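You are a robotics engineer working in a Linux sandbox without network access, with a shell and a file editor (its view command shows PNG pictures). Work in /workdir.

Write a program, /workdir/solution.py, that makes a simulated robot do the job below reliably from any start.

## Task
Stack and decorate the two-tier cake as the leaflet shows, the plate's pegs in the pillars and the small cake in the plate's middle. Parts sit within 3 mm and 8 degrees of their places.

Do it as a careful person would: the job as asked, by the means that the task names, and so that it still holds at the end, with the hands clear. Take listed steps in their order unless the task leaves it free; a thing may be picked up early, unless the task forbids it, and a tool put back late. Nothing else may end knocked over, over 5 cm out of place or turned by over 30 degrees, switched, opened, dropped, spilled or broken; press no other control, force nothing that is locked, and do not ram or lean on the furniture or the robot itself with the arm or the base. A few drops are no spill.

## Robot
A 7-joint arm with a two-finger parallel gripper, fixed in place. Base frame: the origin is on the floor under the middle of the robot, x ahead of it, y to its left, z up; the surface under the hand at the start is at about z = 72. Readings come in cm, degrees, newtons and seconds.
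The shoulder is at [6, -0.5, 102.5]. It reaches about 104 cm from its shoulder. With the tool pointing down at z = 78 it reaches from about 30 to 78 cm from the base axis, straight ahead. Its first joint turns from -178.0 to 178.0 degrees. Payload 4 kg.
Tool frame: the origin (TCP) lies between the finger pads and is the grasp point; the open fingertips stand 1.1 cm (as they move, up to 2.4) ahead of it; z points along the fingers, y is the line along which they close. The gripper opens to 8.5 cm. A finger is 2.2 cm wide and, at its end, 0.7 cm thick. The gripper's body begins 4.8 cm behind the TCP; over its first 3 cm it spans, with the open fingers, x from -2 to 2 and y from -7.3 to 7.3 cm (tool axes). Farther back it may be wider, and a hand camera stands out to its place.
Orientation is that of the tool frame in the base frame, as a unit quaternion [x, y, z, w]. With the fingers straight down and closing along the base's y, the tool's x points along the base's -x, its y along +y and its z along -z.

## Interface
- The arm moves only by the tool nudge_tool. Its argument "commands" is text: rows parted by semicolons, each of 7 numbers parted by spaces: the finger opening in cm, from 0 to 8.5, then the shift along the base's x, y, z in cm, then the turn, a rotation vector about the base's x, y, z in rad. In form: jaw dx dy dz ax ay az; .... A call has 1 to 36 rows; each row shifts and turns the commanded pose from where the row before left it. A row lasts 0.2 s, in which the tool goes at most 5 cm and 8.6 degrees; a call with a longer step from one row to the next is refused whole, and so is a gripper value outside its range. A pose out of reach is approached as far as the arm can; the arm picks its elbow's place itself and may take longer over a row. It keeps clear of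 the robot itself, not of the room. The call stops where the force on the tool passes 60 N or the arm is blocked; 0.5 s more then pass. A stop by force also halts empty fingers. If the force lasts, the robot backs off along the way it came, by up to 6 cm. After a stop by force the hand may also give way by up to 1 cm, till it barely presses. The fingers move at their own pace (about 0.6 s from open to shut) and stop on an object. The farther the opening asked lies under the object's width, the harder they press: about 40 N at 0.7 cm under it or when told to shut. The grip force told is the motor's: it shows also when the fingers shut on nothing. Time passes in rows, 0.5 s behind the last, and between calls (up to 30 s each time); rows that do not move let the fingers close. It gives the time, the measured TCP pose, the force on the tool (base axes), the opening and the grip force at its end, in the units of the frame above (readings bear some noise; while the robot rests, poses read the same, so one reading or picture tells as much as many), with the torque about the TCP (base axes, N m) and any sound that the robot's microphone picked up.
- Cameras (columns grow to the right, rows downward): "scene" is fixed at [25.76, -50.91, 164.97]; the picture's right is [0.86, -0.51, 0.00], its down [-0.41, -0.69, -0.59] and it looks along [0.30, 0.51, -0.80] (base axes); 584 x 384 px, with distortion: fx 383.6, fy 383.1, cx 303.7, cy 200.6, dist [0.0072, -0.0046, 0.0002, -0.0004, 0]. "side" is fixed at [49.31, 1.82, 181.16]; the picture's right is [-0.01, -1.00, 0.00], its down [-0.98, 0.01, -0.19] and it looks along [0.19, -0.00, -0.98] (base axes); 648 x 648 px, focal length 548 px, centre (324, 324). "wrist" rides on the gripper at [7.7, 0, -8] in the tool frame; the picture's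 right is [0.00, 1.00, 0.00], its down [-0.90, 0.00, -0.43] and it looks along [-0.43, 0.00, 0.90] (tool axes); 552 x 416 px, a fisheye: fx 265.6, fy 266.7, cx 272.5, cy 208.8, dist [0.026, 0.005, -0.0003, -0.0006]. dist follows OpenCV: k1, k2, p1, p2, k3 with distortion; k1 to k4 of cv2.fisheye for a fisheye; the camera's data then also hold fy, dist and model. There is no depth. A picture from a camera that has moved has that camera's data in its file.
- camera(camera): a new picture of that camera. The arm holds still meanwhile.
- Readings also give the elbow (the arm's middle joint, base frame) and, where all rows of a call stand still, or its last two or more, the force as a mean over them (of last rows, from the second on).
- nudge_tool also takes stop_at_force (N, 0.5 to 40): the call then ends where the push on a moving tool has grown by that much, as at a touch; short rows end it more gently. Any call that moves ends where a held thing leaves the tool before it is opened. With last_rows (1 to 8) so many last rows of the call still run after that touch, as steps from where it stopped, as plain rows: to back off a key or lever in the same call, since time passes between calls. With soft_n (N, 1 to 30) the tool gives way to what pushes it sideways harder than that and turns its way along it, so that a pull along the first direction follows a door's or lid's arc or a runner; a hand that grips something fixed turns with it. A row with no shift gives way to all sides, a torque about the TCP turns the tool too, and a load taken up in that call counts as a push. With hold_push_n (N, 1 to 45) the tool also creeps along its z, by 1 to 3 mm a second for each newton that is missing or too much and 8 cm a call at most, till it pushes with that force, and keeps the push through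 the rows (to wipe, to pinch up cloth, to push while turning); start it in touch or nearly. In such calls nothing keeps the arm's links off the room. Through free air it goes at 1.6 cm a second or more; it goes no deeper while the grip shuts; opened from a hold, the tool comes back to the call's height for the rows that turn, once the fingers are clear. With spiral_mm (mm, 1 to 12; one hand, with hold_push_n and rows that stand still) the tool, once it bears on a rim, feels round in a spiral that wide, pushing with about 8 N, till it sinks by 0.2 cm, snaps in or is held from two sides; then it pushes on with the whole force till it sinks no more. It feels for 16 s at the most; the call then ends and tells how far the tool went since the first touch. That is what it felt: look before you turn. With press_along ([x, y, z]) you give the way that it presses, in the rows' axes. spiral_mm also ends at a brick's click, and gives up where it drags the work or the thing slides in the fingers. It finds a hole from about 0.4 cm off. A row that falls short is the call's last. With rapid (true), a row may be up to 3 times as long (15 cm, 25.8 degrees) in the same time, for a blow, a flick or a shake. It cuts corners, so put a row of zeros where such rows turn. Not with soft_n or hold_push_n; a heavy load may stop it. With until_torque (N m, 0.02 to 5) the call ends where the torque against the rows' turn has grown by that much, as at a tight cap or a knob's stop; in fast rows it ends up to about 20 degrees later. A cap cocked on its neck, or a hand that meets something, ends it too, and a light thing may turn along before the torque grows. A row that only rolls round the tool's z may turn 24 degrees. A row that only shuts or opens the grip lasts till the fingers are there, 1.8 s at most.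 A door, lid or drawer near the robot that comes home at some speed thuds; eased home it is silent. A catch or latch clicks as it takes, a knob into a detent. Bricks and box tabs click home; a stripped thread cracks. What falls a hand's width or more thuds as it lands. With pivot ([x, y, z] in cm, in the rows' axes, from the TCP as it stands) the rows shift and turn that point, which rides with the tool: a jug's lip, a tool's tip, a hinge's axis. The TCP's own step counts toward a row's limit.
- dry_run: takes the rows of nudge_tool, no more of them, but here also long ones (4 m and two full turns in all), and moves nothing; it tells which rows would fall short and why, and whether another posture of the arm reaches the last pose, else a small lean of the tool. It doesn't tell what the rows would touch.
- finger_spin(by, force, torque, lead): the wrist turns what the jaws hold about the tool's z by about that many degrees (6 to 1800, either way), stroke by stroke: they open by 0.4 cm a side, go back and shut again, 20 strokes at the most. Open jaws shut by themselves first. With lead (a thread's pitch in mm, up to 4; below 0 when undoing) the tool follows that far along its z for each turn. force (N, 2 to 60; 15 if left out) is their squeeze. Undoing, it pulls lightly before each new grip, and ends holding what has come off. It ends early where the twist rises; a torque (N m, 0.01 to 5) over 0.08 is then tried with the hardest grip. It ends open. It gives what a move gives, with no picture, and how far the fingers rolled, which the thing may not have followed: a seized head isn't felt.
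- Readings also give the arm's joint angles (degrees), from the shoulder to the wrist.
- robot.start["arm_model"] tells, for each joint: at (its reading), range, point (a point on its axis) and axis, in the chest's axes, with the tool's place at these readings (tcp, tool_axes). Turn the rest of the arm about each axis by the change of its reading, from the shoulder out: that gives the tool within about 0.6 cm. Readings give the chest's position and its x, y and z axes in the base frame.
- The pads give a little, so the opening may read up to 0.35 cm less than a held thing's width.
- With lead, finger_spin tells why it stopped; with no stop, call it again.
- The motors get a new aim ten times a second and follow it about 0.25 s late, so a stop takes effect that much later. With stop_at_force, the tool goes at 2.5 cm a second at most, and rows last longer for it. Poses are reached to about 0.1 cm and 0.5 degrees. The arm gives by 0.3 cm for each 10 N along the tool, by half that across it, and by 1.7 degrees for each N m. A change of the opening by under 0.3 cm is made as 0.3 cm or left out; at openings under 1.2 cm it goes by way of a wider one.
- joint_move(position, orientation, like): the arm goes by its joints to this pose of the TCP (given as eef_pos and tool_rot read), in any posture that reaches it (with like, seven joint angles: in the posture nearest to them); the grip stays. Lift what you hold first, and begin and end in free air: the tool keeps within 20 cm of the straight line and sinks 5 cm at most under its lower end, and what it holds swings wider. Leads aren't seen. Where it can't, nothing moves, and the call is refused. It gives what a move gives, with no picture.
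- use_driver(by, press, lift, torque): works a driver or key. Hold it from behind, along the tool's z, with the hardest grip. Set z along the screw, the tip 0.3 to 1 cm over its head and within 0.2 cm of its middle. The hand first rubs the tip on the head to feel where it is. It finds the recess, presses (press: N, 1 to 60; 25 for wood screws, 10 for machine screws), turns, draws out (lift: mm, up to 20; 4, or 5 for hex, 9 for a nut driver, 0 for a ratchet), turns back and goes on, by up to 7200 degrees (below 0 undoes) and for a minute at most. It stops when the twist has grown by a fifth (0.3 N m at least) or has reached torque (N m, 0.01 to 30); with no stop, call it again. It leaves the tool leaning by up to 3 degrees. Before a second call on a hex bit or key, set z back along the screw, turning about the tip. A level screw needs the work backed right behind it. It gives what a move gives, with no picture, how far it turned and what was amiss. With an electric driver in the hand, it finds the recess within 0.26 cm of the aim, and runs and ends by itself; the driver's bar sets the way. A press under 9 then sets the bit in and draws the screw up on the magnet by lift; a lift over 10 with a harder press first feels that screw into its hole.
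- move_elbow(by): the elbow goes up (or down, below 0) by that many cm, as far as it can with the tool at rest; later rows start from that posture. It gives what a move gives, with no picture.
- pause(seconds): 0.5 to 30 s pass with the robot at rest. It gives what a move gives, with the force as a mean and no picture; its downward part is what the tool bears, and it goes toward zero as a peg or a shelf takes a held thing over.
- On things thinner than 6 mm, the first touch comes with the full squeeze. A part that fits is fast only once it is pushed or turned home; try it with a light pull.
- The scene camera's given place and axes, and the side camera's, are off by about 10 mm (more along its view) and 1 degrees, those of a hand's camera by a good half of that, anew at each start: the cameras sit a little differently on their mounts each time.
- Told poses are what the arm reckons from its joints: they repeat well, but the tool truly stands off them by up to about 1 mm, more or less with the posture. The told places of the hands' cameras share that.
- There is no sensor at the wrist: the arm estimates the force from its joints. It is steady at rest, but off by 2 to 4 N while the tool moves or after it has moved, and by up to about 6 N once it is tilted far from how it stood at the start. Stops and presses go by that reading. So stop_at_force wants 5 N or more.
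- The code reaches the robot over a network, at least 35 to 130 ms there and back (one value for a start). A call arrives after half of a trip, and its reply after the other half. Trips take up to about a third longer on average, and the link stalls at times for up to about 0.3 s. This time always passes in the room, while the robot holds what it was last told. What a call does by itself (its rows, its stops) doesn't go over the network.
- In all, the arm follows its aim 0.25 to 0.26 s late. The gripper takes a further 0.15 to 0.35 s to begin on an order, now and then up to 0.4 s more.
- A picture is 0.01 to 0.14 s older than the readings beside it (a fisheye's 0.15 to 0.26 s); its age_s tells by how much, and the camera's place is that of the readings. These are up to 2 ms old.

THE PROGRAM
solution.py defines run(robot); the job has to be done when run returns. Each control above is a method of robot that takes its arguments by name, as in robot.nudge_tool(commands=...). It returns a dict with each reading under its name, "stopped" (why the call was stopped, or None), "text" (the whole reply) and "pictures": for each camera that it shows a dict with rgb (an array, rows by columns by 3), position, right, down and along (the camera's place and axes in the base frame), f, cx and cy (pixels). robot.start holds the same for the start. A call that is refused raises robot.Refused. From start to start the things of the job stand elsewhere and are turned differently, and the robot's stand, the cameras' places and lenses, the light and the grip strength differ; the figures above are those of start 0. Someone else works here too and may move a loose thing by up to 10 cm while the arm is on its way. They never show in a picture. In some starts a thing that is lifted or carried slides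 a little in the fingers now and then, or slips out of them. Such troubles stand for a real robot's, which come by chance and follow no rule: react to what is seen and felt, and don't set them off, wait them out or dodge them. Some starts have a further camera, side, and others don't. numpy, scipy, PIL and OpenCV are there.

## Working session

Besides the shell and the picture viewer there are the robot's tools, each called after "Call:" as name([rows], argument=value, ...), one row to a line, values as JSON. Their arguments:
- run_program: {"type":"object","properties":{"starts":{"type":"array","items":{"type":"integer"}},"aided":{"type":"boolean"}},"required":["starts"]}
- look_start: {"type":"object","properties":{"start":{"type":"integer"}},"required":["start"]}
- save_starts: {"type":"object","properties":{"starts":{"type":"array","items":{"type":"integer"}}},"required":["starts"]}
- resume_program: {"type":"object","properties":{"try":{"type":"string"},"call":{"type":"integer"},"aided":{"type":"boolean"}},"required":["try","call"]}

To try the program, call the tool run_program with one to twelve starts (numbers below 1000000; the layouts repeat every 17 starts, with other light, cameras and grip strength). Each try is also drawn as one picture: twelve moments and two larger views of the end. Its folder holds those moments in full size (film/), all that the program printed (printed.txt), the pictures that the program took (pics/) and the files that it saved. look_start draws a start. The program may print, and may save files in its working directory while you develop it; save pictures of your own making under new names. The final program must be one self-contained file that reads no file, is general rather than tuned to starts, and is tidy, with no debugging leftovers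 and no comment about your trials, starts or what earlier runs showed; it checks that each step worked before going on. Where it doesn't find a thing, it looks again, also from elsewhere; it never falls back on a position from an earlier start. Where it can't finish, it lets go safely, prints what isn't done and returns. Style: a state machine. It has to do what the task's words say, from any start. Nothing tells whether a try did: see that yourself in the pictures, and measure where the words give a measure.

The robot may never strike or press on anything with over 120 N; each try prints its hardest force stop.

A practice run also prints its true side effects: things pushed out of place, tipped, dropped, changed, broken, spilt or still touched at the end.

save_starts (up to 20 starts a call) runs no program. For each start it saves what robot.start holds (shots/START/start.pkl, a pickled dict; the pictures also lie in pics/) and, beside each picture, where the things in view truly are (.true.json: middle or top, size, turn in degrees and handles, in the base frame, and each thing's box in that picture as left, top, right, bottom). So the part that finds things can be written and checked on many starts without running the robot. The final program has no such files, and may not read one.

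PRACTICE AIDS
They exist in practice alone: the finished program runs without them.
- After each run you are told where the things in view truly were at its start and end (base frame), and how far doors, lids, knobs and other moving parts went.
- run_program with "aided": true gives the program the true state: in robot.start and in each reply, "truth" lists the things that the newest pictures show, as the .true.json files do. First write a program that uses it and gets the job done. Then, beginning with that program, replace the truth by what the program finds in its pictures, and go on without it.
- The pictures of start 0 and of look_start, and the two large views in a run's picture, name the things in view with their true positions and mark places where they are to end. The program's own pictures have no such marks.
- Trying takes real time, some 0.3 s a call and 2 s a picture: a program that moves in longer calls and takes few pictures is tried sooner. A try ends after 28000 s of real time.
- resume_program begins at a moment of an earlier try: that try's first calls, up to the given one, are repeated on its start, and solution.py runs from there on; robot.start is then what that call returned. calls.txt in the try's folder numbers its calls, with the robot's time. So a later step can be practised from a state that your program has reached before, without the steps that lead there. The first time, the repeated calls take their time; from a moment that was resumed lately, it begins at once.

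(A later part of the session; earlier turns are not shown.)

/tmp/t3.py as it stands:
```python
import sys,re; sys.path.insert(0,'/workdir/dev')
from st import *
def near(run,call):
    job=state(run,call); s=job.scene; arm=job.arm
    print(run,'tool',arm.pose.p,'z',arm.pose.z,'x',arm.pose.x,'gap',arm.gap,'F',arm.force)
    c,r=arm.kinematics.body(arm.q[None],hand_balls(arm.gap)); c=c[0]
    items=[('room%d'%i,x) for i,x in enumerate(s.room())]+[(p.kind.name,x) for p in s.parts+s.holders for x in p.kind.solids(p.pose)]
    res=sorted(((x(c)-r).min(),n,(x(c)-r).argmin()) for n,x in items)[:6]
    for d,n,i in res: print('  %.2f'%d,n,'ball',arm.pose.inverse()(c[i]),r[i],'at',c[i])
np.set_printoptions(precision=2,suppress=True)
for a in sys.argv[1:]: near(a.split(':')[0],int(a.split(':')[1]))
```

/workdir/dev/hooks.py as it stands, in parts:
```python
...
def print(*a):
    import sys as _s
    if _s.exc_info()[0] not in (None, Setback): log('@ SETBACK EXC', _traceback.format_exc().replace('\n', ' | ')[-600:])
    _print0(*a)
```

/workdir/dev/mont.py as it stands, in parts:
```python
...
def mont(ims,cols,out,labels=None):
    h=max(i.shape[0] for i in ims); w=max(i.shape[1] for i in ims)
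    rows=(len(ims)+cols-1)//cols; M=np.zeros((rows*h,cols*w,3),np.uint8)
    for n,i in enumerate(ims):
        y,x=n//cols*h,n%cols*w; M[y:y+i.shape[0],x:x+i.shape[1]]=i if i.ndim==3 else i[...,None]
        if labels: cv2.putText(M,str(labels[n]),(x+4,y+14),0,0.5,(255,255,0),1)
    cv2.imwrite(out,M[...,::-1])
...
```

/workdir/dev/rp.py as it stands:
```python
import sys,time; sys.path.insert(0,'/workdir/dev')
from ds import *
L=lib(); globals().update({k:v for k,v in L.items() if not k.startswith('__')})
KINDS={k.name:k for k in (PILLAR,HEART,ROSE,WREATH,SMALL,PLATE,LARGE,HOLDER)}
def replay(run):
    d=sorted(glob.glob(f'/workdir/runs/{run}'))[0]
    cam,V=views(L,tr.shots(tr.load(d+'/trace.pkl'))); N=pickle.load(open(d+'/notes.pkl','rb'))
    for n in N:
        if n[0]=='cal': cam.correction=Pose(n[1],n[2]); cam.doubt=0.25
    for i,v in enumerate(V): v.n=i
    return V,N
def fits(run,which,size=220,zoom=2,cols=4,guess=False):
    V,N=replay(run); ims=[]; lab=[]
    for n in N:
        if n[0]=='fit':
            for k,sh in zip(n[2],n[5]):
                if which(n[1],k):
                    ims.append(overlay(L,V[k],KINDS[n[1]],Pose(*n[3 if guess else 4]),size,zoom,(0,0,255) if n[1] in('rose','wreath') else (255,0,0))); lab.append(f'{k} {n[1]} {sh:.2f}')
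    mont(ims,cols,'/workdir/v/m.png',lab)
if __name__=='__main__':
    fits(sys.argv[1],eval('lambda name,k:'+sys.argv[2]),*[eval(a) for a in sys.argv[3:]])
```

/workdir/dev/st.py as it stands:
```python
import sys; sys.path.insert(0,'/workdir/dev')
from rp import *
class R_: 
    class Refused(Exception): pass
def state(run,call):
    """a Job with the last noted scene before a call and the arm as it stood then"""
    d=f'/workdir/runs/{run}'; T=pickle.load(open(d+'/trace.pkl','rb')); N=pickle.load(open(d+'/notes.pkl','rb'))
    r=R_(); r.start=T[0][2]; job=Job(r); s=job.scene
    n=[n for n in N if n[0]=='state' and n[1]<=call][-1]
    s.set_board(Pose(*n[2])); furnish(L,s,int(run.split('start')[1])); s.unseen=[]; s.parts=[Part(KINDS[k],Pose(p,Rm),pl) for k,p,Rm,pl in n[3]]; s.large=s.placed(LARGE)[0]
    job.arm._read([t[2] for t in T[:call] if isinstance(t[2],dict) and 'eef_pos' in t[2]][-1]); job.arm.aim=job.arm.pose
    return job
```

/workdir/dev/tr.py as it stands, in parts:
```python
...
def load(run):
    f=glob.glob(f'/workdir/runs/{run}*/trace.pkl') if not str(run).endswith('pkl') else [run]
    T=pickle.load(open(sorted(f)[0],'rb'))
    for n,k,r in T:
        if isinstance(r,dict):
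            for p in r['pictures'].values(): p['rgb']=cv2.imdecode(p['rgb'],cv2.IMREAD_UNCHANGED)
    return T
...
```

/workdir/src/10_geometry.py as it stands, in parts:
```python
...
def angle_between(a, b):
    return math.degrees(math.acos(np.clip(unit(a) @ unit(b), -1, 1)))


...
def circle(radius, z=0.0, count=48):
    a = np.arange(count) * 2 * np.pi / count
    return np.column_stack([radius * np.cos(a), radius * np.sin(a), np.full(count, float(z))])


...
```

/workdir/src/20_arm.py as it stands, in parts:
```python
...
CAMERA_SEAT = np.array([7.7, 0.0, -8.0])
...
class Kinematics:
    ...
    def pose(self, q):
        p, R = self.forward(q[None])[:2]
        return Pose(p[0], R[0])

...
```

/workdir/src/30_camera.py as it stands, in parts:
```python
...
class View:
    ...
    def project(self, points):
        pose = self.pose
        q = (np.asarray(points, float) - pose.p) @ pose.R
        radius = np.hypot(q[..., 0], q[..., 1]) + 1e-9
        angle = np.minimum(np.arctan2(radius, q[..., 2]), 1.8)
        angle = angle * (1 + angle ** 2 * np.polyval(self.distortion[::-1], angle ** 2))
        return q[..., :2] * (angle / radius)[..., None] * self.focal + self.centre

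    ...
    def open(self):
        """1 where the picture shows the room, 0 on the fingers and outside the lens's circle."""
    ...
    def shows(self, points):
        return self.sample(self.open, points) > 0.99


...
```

Call:
run_program(starts=[76,60,61,62,63,64,65,66,67], aided=true)

```text
start 76: the program ran to its end; ended at 1187 s after 792 calls; force stops 0; side effects: none; picture: runs/044_start76/film.png
truly, at the start (base frame, cm): large iced cake middle [51.8, -3.8, 76.8], turned 87.0 degrees; cake pillar middle [56.2, 29.0, 74.1], turned 142.0 degrees; cake pillar middle [57.9, 22.6, 74.1], turned -16.0 degrees; cake pillar middle [51.2, 15.8, 74.1], turned 122.0 degrees; cake pillar middle [56.4, 9.7, 74.1], turned -59.0 degrees; sugar rose middle [50.8, -35.1, 75.3], turned 97.0 degrees; separator plate middle [41.9, 21.7, 73.7], turned -55.0 degrees; small iced cake middle [56.3, -24.9, 75.6], turned 157.0 degrees; sugar wreath middle [58.1, -37.2, 73.6], turned -27.0 degrees; heart topper middle [41.7, -38.9, 73.3], turned 171.0 degrees
truly, at the end (base frame, cm): large iced cake middle [51.8, -3.5, 76.8], turned 87.0 degrees; cake pillar middle [48.6, 0.0, 82.7], turned 49.0 degrees; cake pillar middle [48.3, -6.8, 82.7], turned 155.0 degrees; cake pillar middle [55.1, -7.1, 82.7], turned -16.0 degrees; cake pillar middle [55.4, -0.3, 82.7], turned -171.0 degrees; sugar rose middle [51.9, -3.5, 81.0], turned 105.0 degrees; separator plate middle [51.8, -3.5, 86.4], turned -92.0 degrees; small iced cake middle [51.8, -3.5, 89.8], turned 174.0 degrees; sugar wreath middle [51.9, -3.5, 93.1], turned -8.0 degrees; heart topper middle [51.9, -3.5, 94.2], turned 177.0 degrees; two-tier cake leaflet middle [82.4, 10.2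, 100.6], turned -85.0 degrees; green prep board middle [49.2, -3.2, 73.6], turned -92.0 degrees
truly, parts that move: pasta roller crank turns from 0 (shut) to 360 (open) degrees: -0 at the start, -0 to -0 on the way, -0 at the end; cooking apple basket slides from 0 (shut) to 250 (open) mm: 0 at the start, 0 to 0 on the way, 0 at the end; pasta roller front roll turns from 0 (shut) to 360 (open) degrees: 0 at the start, 0 to 0 on the way, 0 at the end; pasta roller back roll turns from 0 (shut) to 360 (open) degrees: -0 at the start, -0 to -0 on the way, -0 at the end
Setback: the heart has slid in the fingers.
The cake is stacked and decorated.

start 60: the program ran to its end; ended at 1005 s after 721 calls; force stops 0; side effects: none; picture: runs/044_start60/film.png
truly, at the start (base frame, cm): large iced cake middle [57.5, -2.5, 76.8], turned -90.0 degrees; cake pillar middle [68.5, 29.0, 77.2], turned -90.0 degrees; cake pillar middle [62.6, 31.7, 74.0], turned -156.0 degrees; cake pillar middle [64.3, 18.2, 74.1], turned 150.0 degrees; cake pillar middle [69.5, 15.4, 74.1], turned -59.0 degrees; sugar rose middle [69.0, -27.9, 75.3], turned -109.0 degrees; separator plate middle [50.7, 21.1, 73.7], turned 166.0 degrees; small iced cake middle [43.1, -29.1, 75.6], turned -174.0 degrees; sugar wreath middle [68.2, -35.6, 73.6], turned -180.0 degrees; heart topper middle [63.8, -22.7, 73.7], turned 171.0 degrees; green prep board middle [59.0, -2.5, 73.6], turned -90.0 degrees
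truly, at the end (base frame, cm): large iced cake middle [57.7, -2.3, 76.8], turned -90.0 degrees; cake pillar middle [61.0, 1.1, 82.7], turned -166.0 degrees; cake pillar middle [61.0, -5.7, 82.7], turned 124.0 degrees; cake pillar middle [54.3, -5.7, 82.7], turned 113.0 degrees; cake pillar middle [54.3, 1.1, 82.7], turned 60.0 degrees; sugar rose middle [57.6, -2.4, 81.0], turned -39.0 degrees; separator plate middle [57.7, -2.3, 86.4], turned 180.0 degrees; small iced cake middle [57.6, -2.3, 89.8], turned -177.0 degrees; sugar wreath middle [57.6, -2.2, 93.1], turned -179.0 degrees; heart topper middle [57.6, -2.3, 94.2], turned -2.0 degrees; two-tier cake leaflet middle [93.3, 4.9, 100.6], turned -85.0 degrees; green prep board middle [59.1, -2.4, 73.6], turned -90.0 degrees
truly, parts that move: pasta roller crank turns from 0 (shut) to 360 (open) degrees: -0 at the start, -0 to -0 on the way, -0 at the end; pasta roller front roll turns from 0 (shut) to 360 (open) degrees: 0 at the start, 0 to 0 on the way, 0 at the end; pasta roller back roll turns from 0 (shut) to 360 (open) degrees: -0 at the start, -0 to -0 on the way, -0 at the end; cooking apple basket slides from 0 (shut) to 250 (open) mm: 0 at the start, 0 to 0 on the way, 0 at the end
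The cake is stacked and decorated.

start 61: the program ran to its end; ended at 1498 s after 1040 calls; force stops 1, the hardest at 60 N; side effects: none; picture: runs/044_start61/film.png
truly, at the start (base frame, cm): large iced cake middle [61.5, -0.2, 76.8], turned 172.0 degrees; cake pillar middle [62.2, 31.3, 77.2], turned -89.0 degrees; cake pillar middle [54.9, 18.7, 74.1], turned 32.0 degrees; cake pillar middle [66.6, 19.1, 74.1], turned -22.0 degrees; cake pillar middle [58.8, 26.2, 74.1], turned -111.0 degrees; sugar rose middle [48.1, -16.5, 75.3], turned -34.0 degrees; separator plate middle [42.8, 24.5, 73.7], turned -48.0 degrees; small iced cake middle [45.6, -30.3, 75.6], turned -98.0 degrees; sugar wreath middle [40.1, -18.9, 73.6], turned 88.0 degrees; heart topper middle [61.9, -24.9, 73.7], turned -23.0 degrees; green prep board middle [53.5, -0.4, 73.6], turned -89.0 degrees; pasta roller crank middle [85.3, -24.5, 92.8], turned to -0.0 degrees (shut 0.0, open 360.0); two-tier cake leaflet middle [88.6, 8.2, 100.7], turned -80.0 degrees
truly, at the end (base frame, cm): large iced cake middle [61.5, 0.0, 76.8], turned 172.0 degrees; cake pillar middle [64.4, -3.9, 82.7], turned -71.0 degrees; cake pillar middle [58.6, 3.8, 82.7], turned 84.0 degrees; cake pillar middle [57.7, -2.9, 82.7], turned -23.0 degrees; cake pillar middle [65.4, 2.8, 82.7], turned 23.0 degrees; sugar rose middle [61.5, 0.0, 81.0], turned -35.0 degrees; separator plate middle [61.5, 0.0, 86.4], turned -98.0 degrees; small iced cake middle [61.5, 0.0, 89.8], turned -109.0 degrees; sugar wreath middle [61.5, 0.0, 93.1], turned 109.0 degrees; heart topper middle [61.6, 0.0, 94.2], turned 172.0 degrees; two-tier cake leaflet middle [88.6, 8.2, 100.7], turned -80.0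 degrees; green prep board middle [53.5, -0.2, 73.6], turned -89.0 degrees
truly, parts that move: pasta roller crank turns from 0 (shut) to 360 (open) degrees: -0 at the start, -0 to -0 on the way, -0 at the end; pasta roller front roll turns from 0 (shut) to 360 (open) degrees: 0 at the start, 0 to 0 on the way, 0 at the end; pasta roller back roll turns from 0 (shut) to 360 (open) degrees: -0 at the start, -0 to -0 on the way, -0 at the end; cooking apple basket slides from 0 (shut) to 250 (open) mm: 0 at the start, 0 to 0 on the way, 0 at the end
Setback: the pillar has slid in the fingers.
Setback: the arm stopped on its way (the force on the tool passed its limit at 60 N (the readings are from after the stop); the commanded pose is now the measured one).
Setback: the pillar has slid in the fingers.
Setback: the pillar has slid in the fingers.
Setback: the plate and its pegs are not seen between the fingers.
Setback: the plate and its pegs are not seen between the fingers.
The cake is stacked and decorated.

start 62: the program ran to its end; ended at 1225 s after 874 calls; force stops 0; side effects: none; picture: runs/044_start62/film.png
truly, at the start (base frame, cm): large iced cake middle [58.5, -8.5, 76.8], turned 87.0 degrees; cake pillar middle [72.1, -8.6, 74.1], turned 8.0 degrees; cake pillar middle [75.0, 17.7, 74.1], turned 1.0 degrees; cake pillar middle [74.3, 7.8, 74.1], turned -66.0 degrees; cake pillar middle [71.9, 12.7, 74.1], turned 28.0 degrees; sugar rose middle [75.0, -1.3, 75.3], turned 144.0 degrees; separator plate middle [54.0, 16.0, 73.7], turned -101.0 degrees; small iced cake middle [53.7, -29.5, 75.6], turned -125.0 degrees; sugar wreath middle [73.6, -42.6, 73.6], turned 6.0 degrees; heart topper middle [73.9, -22.5, 73.7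], turned 41.0 degrees
truly, at the end (base frame, cm): large iced cake middle [59.0, -8.3, 76.8], turned 87.0 degrees; cake pillar middle [55.7, -4.8, 82.7], turned 65.0 degrees; cake pillar middle [55.4, -11.6, 82.7], turned 140.0 degrees; cake pillar middle [62.5, -5.1, 82.7], turned 65.0 degrees; cake pillar middle [62.2, -11.9, 82.7], turned 155.0 degrees; sugar rose middle [58.9, -8.4, 81.0], turned -178.0 degrees; separator plate middle [58.9, -8.3, 86.4], turned -93.0 degrees; small iced cake middle [58.9, -8.3, 89.8], turned -117.0 degrees; sugar wreath middle [59.0, -8.3, 93.1], turned 11.0 degrees; heart topper middle [58.8, -8.3, 94.2], turned -4.0 degrees
truly, parts that move: pasta roller crank turns from 0 (shut) to 360 (open) degrees: -0 at the start, -0 to -0 on the way, -0 at the end; pasta roller front roll turns from 0 (shut) to 360 (open) degrees: 0 at the start, 0 to 0 on the way, 0 at the end; pasta roller back roll turns from 0 (shut) to 360 (open) degrees: -0 at the start, -0 to -0 on the way, -0 at the end; cooking apple basket slides from 0 (shut) to 250 (open) mm: 0 at the start, 0 to 0 on the way, 0 at the end
The cake is stacked and decorated.

start 63: the program ran to its end; ended at 1563 s after 1127 calls; force stops 0; side effects: none; picture: runs/044_start63/film.png
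truly, at the start (base frame, cm): large iced cake middle [61.5, -6.4, 76.8], turned -93.0 degrees; cake pillar middle [66.9, 9.5, 74.1], turned 156.0 degrees; cake pillar middle [71.5, 17.5, 74.1], turned -37.0 degrees; cake pillar middle [73.7, 12.4, 77.2], turned -93.0 degrees; cake pillar middle [71.0, 7.4, 74.1], turned 8.0 degrees; sugar rose middle [49.0, -28.6, 75.3], turned -24.0 degrees; separator plate middle [53.1, 15.0, 73.7], turned -117.0 degrees; small iced cake middle [59.9, -38.1, 75.6], turned -99.0 degrees; sugar wreath middle [70.5, -32.0, 73.6], turned -93.0 degrees; heart topper middle [65.0, -23.3, 73.7], turned 121.0 degrees
truly, at the end (base frame, cm): large iced cake middle [61.7, -5.9, 76.8], turned -93.0 degrees; cake pillar middle [58.1, -9.1, 82.7], turned 26.0 degrees; cake pillar middle [65.3, -2.7, 82.7], turned 64.0 degrees; cake pillar middle [64.9, -9.4, 82.7], turned -46.0 degrees; cake pillar middle [58.5, -2.2, 82.7], turned 64.0 degrees; sugar rose middle [61.7, -5.9, 81.0], turned -9.0 degrees; separator plate middle [61.7, -5.8, 86.4], turned 176.0 degrees; small iced cake middle [61.8, -5.8, 89.8], turned 176.0 degrees; sugar wreath middle [61.8, -5.8, 93.1], turned -66.0 degrees; heart topper middle [61.7, -5.8, 94.2], turned -4.0 degrees; green prep board middle [63.2, -5.9, 73.6], turned -93.0 degrees
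truly, parts that move: pasta roller crank turns from 0 (shut) to 360 (open) degrees: -0 at the start, -0 to -0 on the way, -0 at the end; cooking apple basket slides from 0 (shut) to 250 (open) mm: 0 at the start, 0 to 0 on the way, 0 at the end
Setback: the rose has slid in the fingers.
Setback: the fingers met something beside the pillar.
Setback: the fingers met something beside the pillar.
Setback: the pillar has slid in the fingers.
Setback: the hand met something beside the small cake.
Setback: the small cake is not seen between the fingers.
Setback: the wreath has slid in the fingers.
Setback: the wreath has slid in the fingers.
Setback: the heart misses its hole.
The cake is stacked and decorated.

start 64: the program ran to its end; ended at 1500 s after 1069 calls; force stops 0; side effects: none; picture: runs/044_start64/film.png
truly, at the start (base frame, cm): large iced cake middle [54.2, -9.8, 76.8], turned 150.0 degrees; cake pillar middle [36.7, 6.7, 74.1], turned 92.0 degrees; cake pillar middle [59.4, 15.4, 77.2], turned -89.0 degrees; cake pillar middle [54.7, 15.8, 74.1], turned 3.0 degrees; cake pillar middle [36.3, 2.5, 74.1], turned -72.0 degrees; sugar rose middle [43.4, -29.2, 75.3], turned -36.0 degrees; separator plate middle [39.0, 19.9, 73.7], turned -20.0 degrees; small iced cake middle [35.0, -42.1, 75.6], turned -135.0 degrees; sugar wreath middle [59.8, -34.3, 73.6], turned -173.0 degrees; heart topper middle [52.9, -39.1, 73.7], turned -18.0 degrees; green prep board middle [48.7, -10.3, 73.6], turned -89.0 degrees
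truly, at the end (base frame, cm): large iced cake middle [54.3, -9.7, 76.8], turned 150.0 degrees; cake pillar middle [53.1, -5.0, 82.7], turned 50.0 degrees; cake pillar middle [58.9, -8.5, 82.7], turned -105.0 degrees; cake pillar middle [55.6, -14.3, 82.7], turned 94.0 degrees; cake pillar middle [49.7, -10.9, 82.7], turned 97.0 degrees; sugar rose middle [54.3, -9.7, 81.0], turned -24.0 degrees; separator plate middle [54.2, -9.7, 86.4], turned -30.0 degrees; small iced cake middle [54.3, -9.8, 89.8], turned -137.0 degrees; sugar wreath middle [54.3, -9.7, 93.1], turned -120.0 degrees; heart topper middle [54.3, -9.7, 94.2], turned -30.0 degrees; two-tier cake leaflet middle [82.5, -1.7, 100.6], turned -89.0 degrees; green prep board middle [48.8, -10.2, 73.6], turned -89.0 degrees
truly, parts that move: pasta roller crank turns from 0 (shut) to 360 (open) degrees: -0 at the start, -0 to -0 on the way, -0 at the end; pasta roller front roll turns from 0 (shut) to 360 (open) degrees: 0 at the start, 0 to 0 on the way, 0 at the end; pasta roller back roll turns from 0 (shut) to 360 (open) degrees: -0 at the start, -0 to -0 on the way, -0 at the end; cooking apple basket slides from 0 (shut) to 250 (open) mm: 0 at the start, 0 to 0 on the way, 0 at the end
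Setback: the plate has slid in the fingers.
Setback: the heart has slipped out.
Setback: the heart misses its hole.
Setback: the heart has slid in the fingers.
Setback: the small cake is not seen on the plate.
The cake is stacked and decorated.

start 65: the program ran to its end; ended at 1264 s after 887 calls; force stops 0; side effects: none; picture: runs/044_start65/film.png
truly, at the start (base frame, cm): large iced cake middle [51.9, -7.7, 76.8], turned -90.0 degrees; cake pillar middle [62.5, 7.8, 74.1], turned 138.0 degrees; cake pillar middle [64.3, 17.9, 77.2], turned -90.0 degrees; cake pillar middle [59.3, 26.7, 74.0], turned -177.0 degrees; cake pillar middle [59.8, 19.0, 74.1], turned -28.0 degrees; sugar rose middle [52.0, -33.4, 75.3], turned 98.0 degrees; separator plate middle [42.9, 18.3, 73.7], turned 124.0 degrees; small iced cake middle [40.4, -37.2, 75.6], turned -153.0 degrees; sugar wreath middle [59.2, -31.4, 73.6], turned -45.0 degrees; heart topper middle [64.0, -22.1, 76.9], turned -90.0 degrees
truly, at the end (base frame, cm): large iced cake middle [52.0, -7.5, 76.8], turned -90.0 degrees; cake pillar middle [48.6, -4.2, 82.7], turned 8.0 degrees; cake pillar middle [55.4, -4.1, 82.7], turned -132.0 degrees; cake pillar middle [55.4, -10.9, 82.7], turned 124.0 degrees; cake pillar middle [48.6, -10.9, 82.7], turned 153.0 degrees; sugar rose middle [52.0, -7.5, 81.0], turned 142.0 degrees; separator plate middle [52.1, -7.5, 86.4], turned 90.0 degrees; small iced cake middle [51.9, -7.5, 89.8], turned -155.0 degrees; sugar wreath middle [52.0, -7.5, 93.1], turned -26.0 degrees; heart topper middle [52.0, -7.5, 94.2], turned -180.0 degrees; two-tier cake leaflet middle [88.6, -1.9, 100.6], turned -90.0 degrees; green prep board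 middle [53.5, -7.6, 73.6], turned -90.0 degrees
truly, parts that move: pasta roller crank turns from 0 (shut) to 360 (open) degrees: -0 at the start, -0 to -0 on the way, -0 at the end; pasta roller front roll turns from 0 (shut) to 360 (open) degrees: 0 at the start, 0 to 0 on the way, 0 at the end; pasta roller back roll turns from 0 (shut) to 360 (open) degrees: -0 at the start, -0 to -0 on the way, -0 at the end; cooking apple basket slides from 0 (shut) to 250 (open) mm: 0 at the start, 0 to 0 on the way, 0 at the end
Setback: there is no clear way to a pose.
The cake is stacked and decorated.

start 66: the program ran to its end; ended at 1245 s after 883 calls; force stops 0; side effects: none; picture: runs/044_start66/film.png
truly, at the start (base frame, cm): large iced cake middle [57.5, 2.5, 76.8], turned -90.0 degrees; cake pillar middle [68.0, 28.1, 74.1], turned 20.0 degrees; cake pillar middle [68.4, 36.4, 74.1], turned -85.0 degrees; cake pillar middle [62.4, 22.6, 74.1], turned -66.0 degrees; cake pillar middle [61.8, 31.8, 74.1], turned -77.0 degrees; sugar rose middle [56.5, -34.2, 74.3], turned -107.0 degrees; separator plate middle [44.4, 29.5, 73.7], turned -132.0 degrees; small iced cake middle [48.2, -24.8, 75.6], turned -7.0 degrees; sugar wreath middle [63.8, -22.4, 73.6], turned -126.0 degrees; heart topper middle [69.1, -30.5, 73.7], turned -88.0 degrees
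truly, at the end (base frame, cm): large iced cake middle [57.7, 2.5, 76.8], turned -90.0 degrees; cake pillar middle [54.3, -0.9, 82.7], turned -79.0 degrees; cake pillar middle [54.3, 6.0, 82.7], turned 173.0 degrees; cake pillar middle [61.1, -0.9, 82.7], turned 111.0 degrees; cake pillar middle [61.1, 5.9, 82.7], turned 24.0 degrees; sugar rose middle [57.7, 2.5, 81.0], turned -109.0 degrees; separator plate middle [57.8, 2.6, 86.4], turned 180.0 degrees; small iced cake middle [57.7, 2.5, 89.8], turned -16.0 degrees; sugar wreath middle [57.8, 2.6, 93.1], turned -99.0 degrees; heart topper middle [57.8, 2.5, 94.2], turned 180.0 degrees; green prep board middle [59.1, 2.5, 73.6], turned -90.0 degrees
truly, parts that move: pasta roller crank turns from 0 (shut) to 360 (open) degrees: -0 at the start, -0 to -0 on the way, -0 at the end; cooking apple basket slides from 0 (shut) to 250 (open) mm: 0 at the start, 0 to 0 on the way, 0 at the end; pasta roller front roll turns from 0 (shut) to 360 (open) degrees: 0 at the start, 0 to 0 on the way, 0 at the end; pasta roller back roll turns from 0 (shut) to 360 (open) degrees: -0 at the start, -0 to -0 on the way, -0 at the end
The cake is stacked and decorated.

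start 67: the program ran to its end; ended at 1138 s after 770 calls; force stops 0; side effects: none; picture: runs/044_start67/film.png
truly, at the start (base frame, cm): large iced cake middle [50.8, -10.6, 76.8], turned -91.0 degrees; cake pillar middle [51.4, 14.4, 74.1], turned 147.0 degrees; cake pillar middle [53.6, 22.8, 74.0], turned 175.0 degrees; cake pillar middle [59.2, 11.0, 74.1], turned 125.0 degrees; cake pillar middle [57.8, 22.2, 74.1], turned -8.0 degrees; sugar rose middle [58.3, -25.3, 75.3], turned 58.0 degrees; separator plate middle [39.8, 9.4, 73.7], turned 83.0 degrees; small iced cake middle [46.4, -39.4, 75.6], turned -55.0 degrees; sugar wreath middle [62.6, -43.8, 73.6], turned -52.0 degrees; heart topper middle [50.2, -29.7, 73.7], turned -92.0 degrees
truly, at the end (base frame, cm): large iced cake middle [50.9, -10.5, 76.8], turned -91.0 degrees; cake pillar middle [54.3, -13.9, 82.7], turned 112.0 degrees; cake pillar middle [54.4, -7.1, 82.7], turned 38.0 degrees; cake pillar middle [47.6, -7.0, 82.7], turned 46.0 degrees; cake pillar middle [47.5, -13.8, 82.7], turned 142.0 degrees; sugar rose middle [50.9, -10.5, 81.0], turned 50.0 degrees; separator plate middle [51.0, -10.6, 86.4], turned 89.0 degrees; small iced cake middle [51.0, -10.6, 89.8], turned -52.0 degrees; sugar wreath middle [51.0, -10.5, 93.1], turned -58.0 degrees; heart topper middle [51.0, -10.6, 94.2], turned -1.0 degrees; green prep board middle [52.4, -10.5, 73.6], turned -91.0 degrees
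truly, parts that move: pasta roller crank turns from 0 (shut) to 360 (open) degrees: -0 at the start, -0 to -0 on the way, -0 at the end; pasta roller front roll turns from 0 (shut) to 360 (open) degrees: 0 at the start, 0 to 0 on the way, 0 at the end; pasta roller back roll turns from 0 (shut) to 360 (open) degrees: -0 at the start, -0 to -0 on the way, -0 at the end; cooking apple basket slides from 0 (shut) to 250 (open) mm: 0 at the start, 0 to 0 on the way, 0 at the end
Setback: the pillar has slid in the fingers.
The cake is stacked and decorated.
```

```bash
cd /workdir && ls runs | tail -10 | tr '\n' ' '; echo; grep -B14 -A8 -m1 "SETBACK the arm stopped" runs/044_start61/log.txt | cut -c1-190
```

```text
043_start52 044_start60 044_start61 044_start62 044_start63 044_start64 044_start65 044_start66 044_start67 044_start76 
  #204 nudge t=323.2 p=[62.08, -6.35, 87.76] gap=1.64/21.4 F=[-1.0, 4.9, -1.7] 
  #206 camera 33
@   dots pic 33 z 80.7 [[-0.0, -0.02], -, -]
@   fit large cake pics [33] shares [0.71] moved [0.02 0.06 0.02] turn 0.1 at [61.5  -0.16 76.89] tilt 0 err [-0.    0.04  0.09] true tilt 0 yaw 172.0
@   drift 5.0
@ SETBACK the pillar has slid in the fingers
PRINT Setback: the pillar has slid in the fingers.
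@ == recover pillar [62.28 31.34 77.25] call 207 pic 34
  #207 nudge t=325.3 p=[62.08, -6.35, 87.76] gap=1.64/21.0 F=[-1.0, 4.8, -1.7] 
@ == measure pillar [62.28 31.34 77.25] call 209 pic 34
  #209 joint t=330.2 p=[62.1, -6.33, 113.81] gap=1.64/21.6 F=[0.9, 5.6, -1.9] 
  #210 joint_move REFUSED it found no way there; nothing moved
  #211 joint t=333.4 p=[76.07, -32.75, 120.39] gap=1.64/21.2 F=[0.0, 4.4, -0.7] 
  #212 joint t=336.5 p=[76.42, -36.92, 121.44] gap=1.64/20.5 F=[-11.8, 15.1, -2.8] the force on the tool passed its limit at 60 N (the readings are from after the stop); the commanded pose i
@ SETBACK the arm stopped on its way (the force on the tool passed its limit at 60 N (the readings are from after the stop); the commanded pose is now the measured one)
PRINT Setback: the arm stopped on its way (the force on the tool passed its limit at 60 N (the readings are from after the stop); the commanded pose is now the measured one).
@ == recover pillar [62.28 31.34 77.25] call 213 pic 34
@ == measure pillar [62.28 31.34 77.25] call 214 pic 34
  #214 joint t=339.9 p=[69.19, -33.47, 125.4] gap=1.64/19.3 F=[0.6, 5.4, 0.4] 
  #215 joint t=343.4 p=[59.57, -47.92, 122.31] gap=1.64/19.7 F=[1.2, 2.1, -1.6] 
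  #216 joint t=346.8 p=[58.06, -28.59, 125.47] gap=1.64/20.2 F=[1.0, 1.2, 1.8] 
  #217 joint t=351.1 p=[65.24, -32.17, 81.67] gap=1.64/19.8 F=[-0.7, 0.6, 0.8] 
  #218 nudge t=351.9 p=[65.24, -32.13, 81.59] gap=1.64/19.7 F=[-0.5, 0.1, 1.0] 
```

```bash
cd /workdir && cat > /tmp/t4.py <<'E'
import sys,re; sys.path.insert(0,'/workdir/dev')
from st import *
np.set_printoptions(precision=1,suppress=True,linewidth=200)
T=pickle.load(open('runs/044_start61/trace.pkl','rb'))
for i in range(207,218):
    n,kw,r=T[i]
    if n=='joint_move': print(i,'to',np.array(kw['position']),'like',np.array(kw['like']).round(), '->', r if isinstance(r,str) else (np.array(r['joint angles']).round(), r['elbow']))
    else: print(i,n,np.array(r['joint angles']).round())
job=state('044_start61',213); s=job.scene; arm=job.arm
print('board',s.board.p,'tool',arm.pose.p,'z',arm.pose.z,'x',arm.pose.x)
print('camera',arm.pose(CAMERA_SEAT),'wrist',arm.pose([0,0,-25]))
E
python3 /tmp/t4.py; python3 /tmp/t3.py 044_start61:213; python3 - <<'E'
import sys,pickle,cv2,numpy as np
T=pickle.load(open('/workdir/runs/044_start61/trace.pkl','rb'))
P=[t[2]['pictures']['wrist'] for t in T if isinstance(t[2],dict) and t[2].get('pictures') and 'wrist' in t[2]['pictures']]
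ims=[cv2.imdecode(P[i]['rgb'],1)[...,::-1] for i in (1,34)]
cv2.imwrite('/workdir/v/m.png',np.hstack(ims))
E
```

```text
207 nudge_tool [-39.  58.  -0. 105.  88. -77. -17.]
208 pause [-39.  58.  -0. 105.  88. -77. -17.]
209 to [ 62.1  -6.3 113.8] like [-38.  28.   0.  99.  97. -79. -54.] -> (array([-39.,  28.,  -0.,  99.,  97., -78., -54.]), [21.1, -12.8, 139.61])
210 to [ 70.6 -49.2 119.5] like [-33.  32.   3.  72.  37.  11.  17.] -> it found no way there; nothing moved
211 to [ 76.  -32.7 120.3] like [-36.  30.   2.  85.  67. -34. -19.] -> (array([-36.,  30.,   2.,  85.,  66., -34., -19.]), [22.8, -12.7, 138.9])
212 to [ 70.6 -49.2 119.5] like [-33.  32.   3.  72.  37.  11.  17.] -> (array([-46.,  31., -25.,  78.,  60.,   0.,  -1.]), [20.29, -16.0, 138.7])
213 pause [-46.  31. -24.  78.  60.   1.  -1.]
214 to [ 69.2 -33.4 125.4] like [-61.  21. -40.  88.  59.   4.   0.] -> (array([-58.,  20., -36.,  89.,  58.,   2.,   0.]), [13.0, -12.29, 142.11])
215 to [ 59.6 -48.  122.4] like [-47.  28. -16.  54.  21.  56.  15.] -> (array([-47.,  28., -16.,  54.,  22.,  56.,  15.]), [19.2, -14.88, 139.61])
216 to [ 58.1 -28.6 125.4] like [-33.  36.   7.  20. -18. 108.  31.] -> (array([-33.,  36.,   6.,  19., -17., 109.,  30.]), [26.39, -14.09, 136.51])
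217 to [ 65.3 -32.2  81.6] like [-34.  51.  -0.  74. -17.  39.  46.] -> (array([-34.,  51.,  -1.,  74., -16.,  39.,  45.]), [32.92, -18.69, 128.9])
board [53.5 -0.4 73. ] tool [ 76.4 -36.9 121.4] z [ 0.9 -0.3 -0.3] x [0.4 0.6 0.7]
camera [ 72.7 -29.5 128.8] wrist [ 54.1 -28.2 128.5]
044_start61 tool [ 76.42 -36.92 121.44] z [ 0.89 -0.35 -0.28] x [0.44 0.61 0.66] gap 1.64 F [-11.8  15.1  -2.8]
  5.37 room4 ball [ 1.06 -1.62  2.54] 0.0 at [ 79.25 -36.   120.29]
  12.85 room3 ball [-1.14 -1.62  2.54] 0.0 at [ 78.28 -37.34 118.84]
  27.85 room7 ball [-1.14 -1.62  2.54] 0.0 at [ 78.28 -37.34 118.84]
  29.37 room2 ball [-0.74 -5.5  -6.71] 0.8 at [ 70.41 -31.11 119.  ]
  31.45 room6 ball [-1.14 -1.62  2.54] 0.0 at [ 78.28 -37.34 118.84]
  32.27 room5 ball [-1.14 -1.62  2.54] 0.0 at [ 78.28 -37.34 118.84]
```

View /workdir/v/m.png

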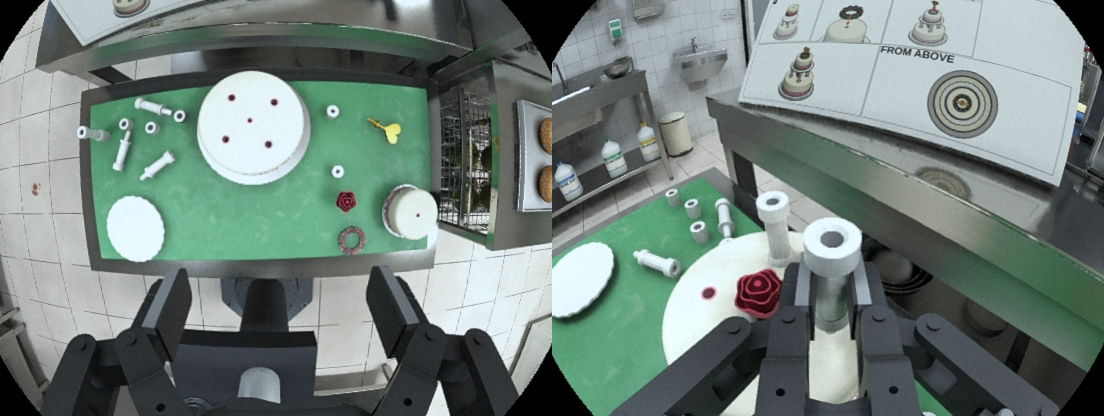

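```bash
cd /workdir && cat > /tmp/t5.py <<'E'
import sys,re; sys.path.insert(0,'/workdir/dev')
from st import *
V,N=replay('044_start61'); P=np.array([79.3,-36.5,120.5])
c=[(angle_between(P-v.pose.p,v.pose.z),v.n) for v in V if v.shows(P)]
print(sorted(c)[:8]); ims=[]
for a,n in sorted(c)[:4]:
    im=np.clip(V[n].rgb,0,255).astype(np.uint8).copy()
    for z in (90,100,110,120.5,130): cv2.circle(im,tuple(int(x) for x in V[n].project(np.array([P[0],P[1],z]))),4 if z==120.5 else 2,(255,0,0),-1)
    ims.append(im)
mont(ims,2,'/workdir/v/m.png',[str(n) for a,n in sorted(c)[:4]])
E
python3 /tmp/t5.py
```

```text
[(36.806747512296035, 93), (38.41603762542308, 94), (50.326531213696846, 91), (50.48616250485654, 70), (55.32653050027528, 81), (58.98081896374602, 92)]
```

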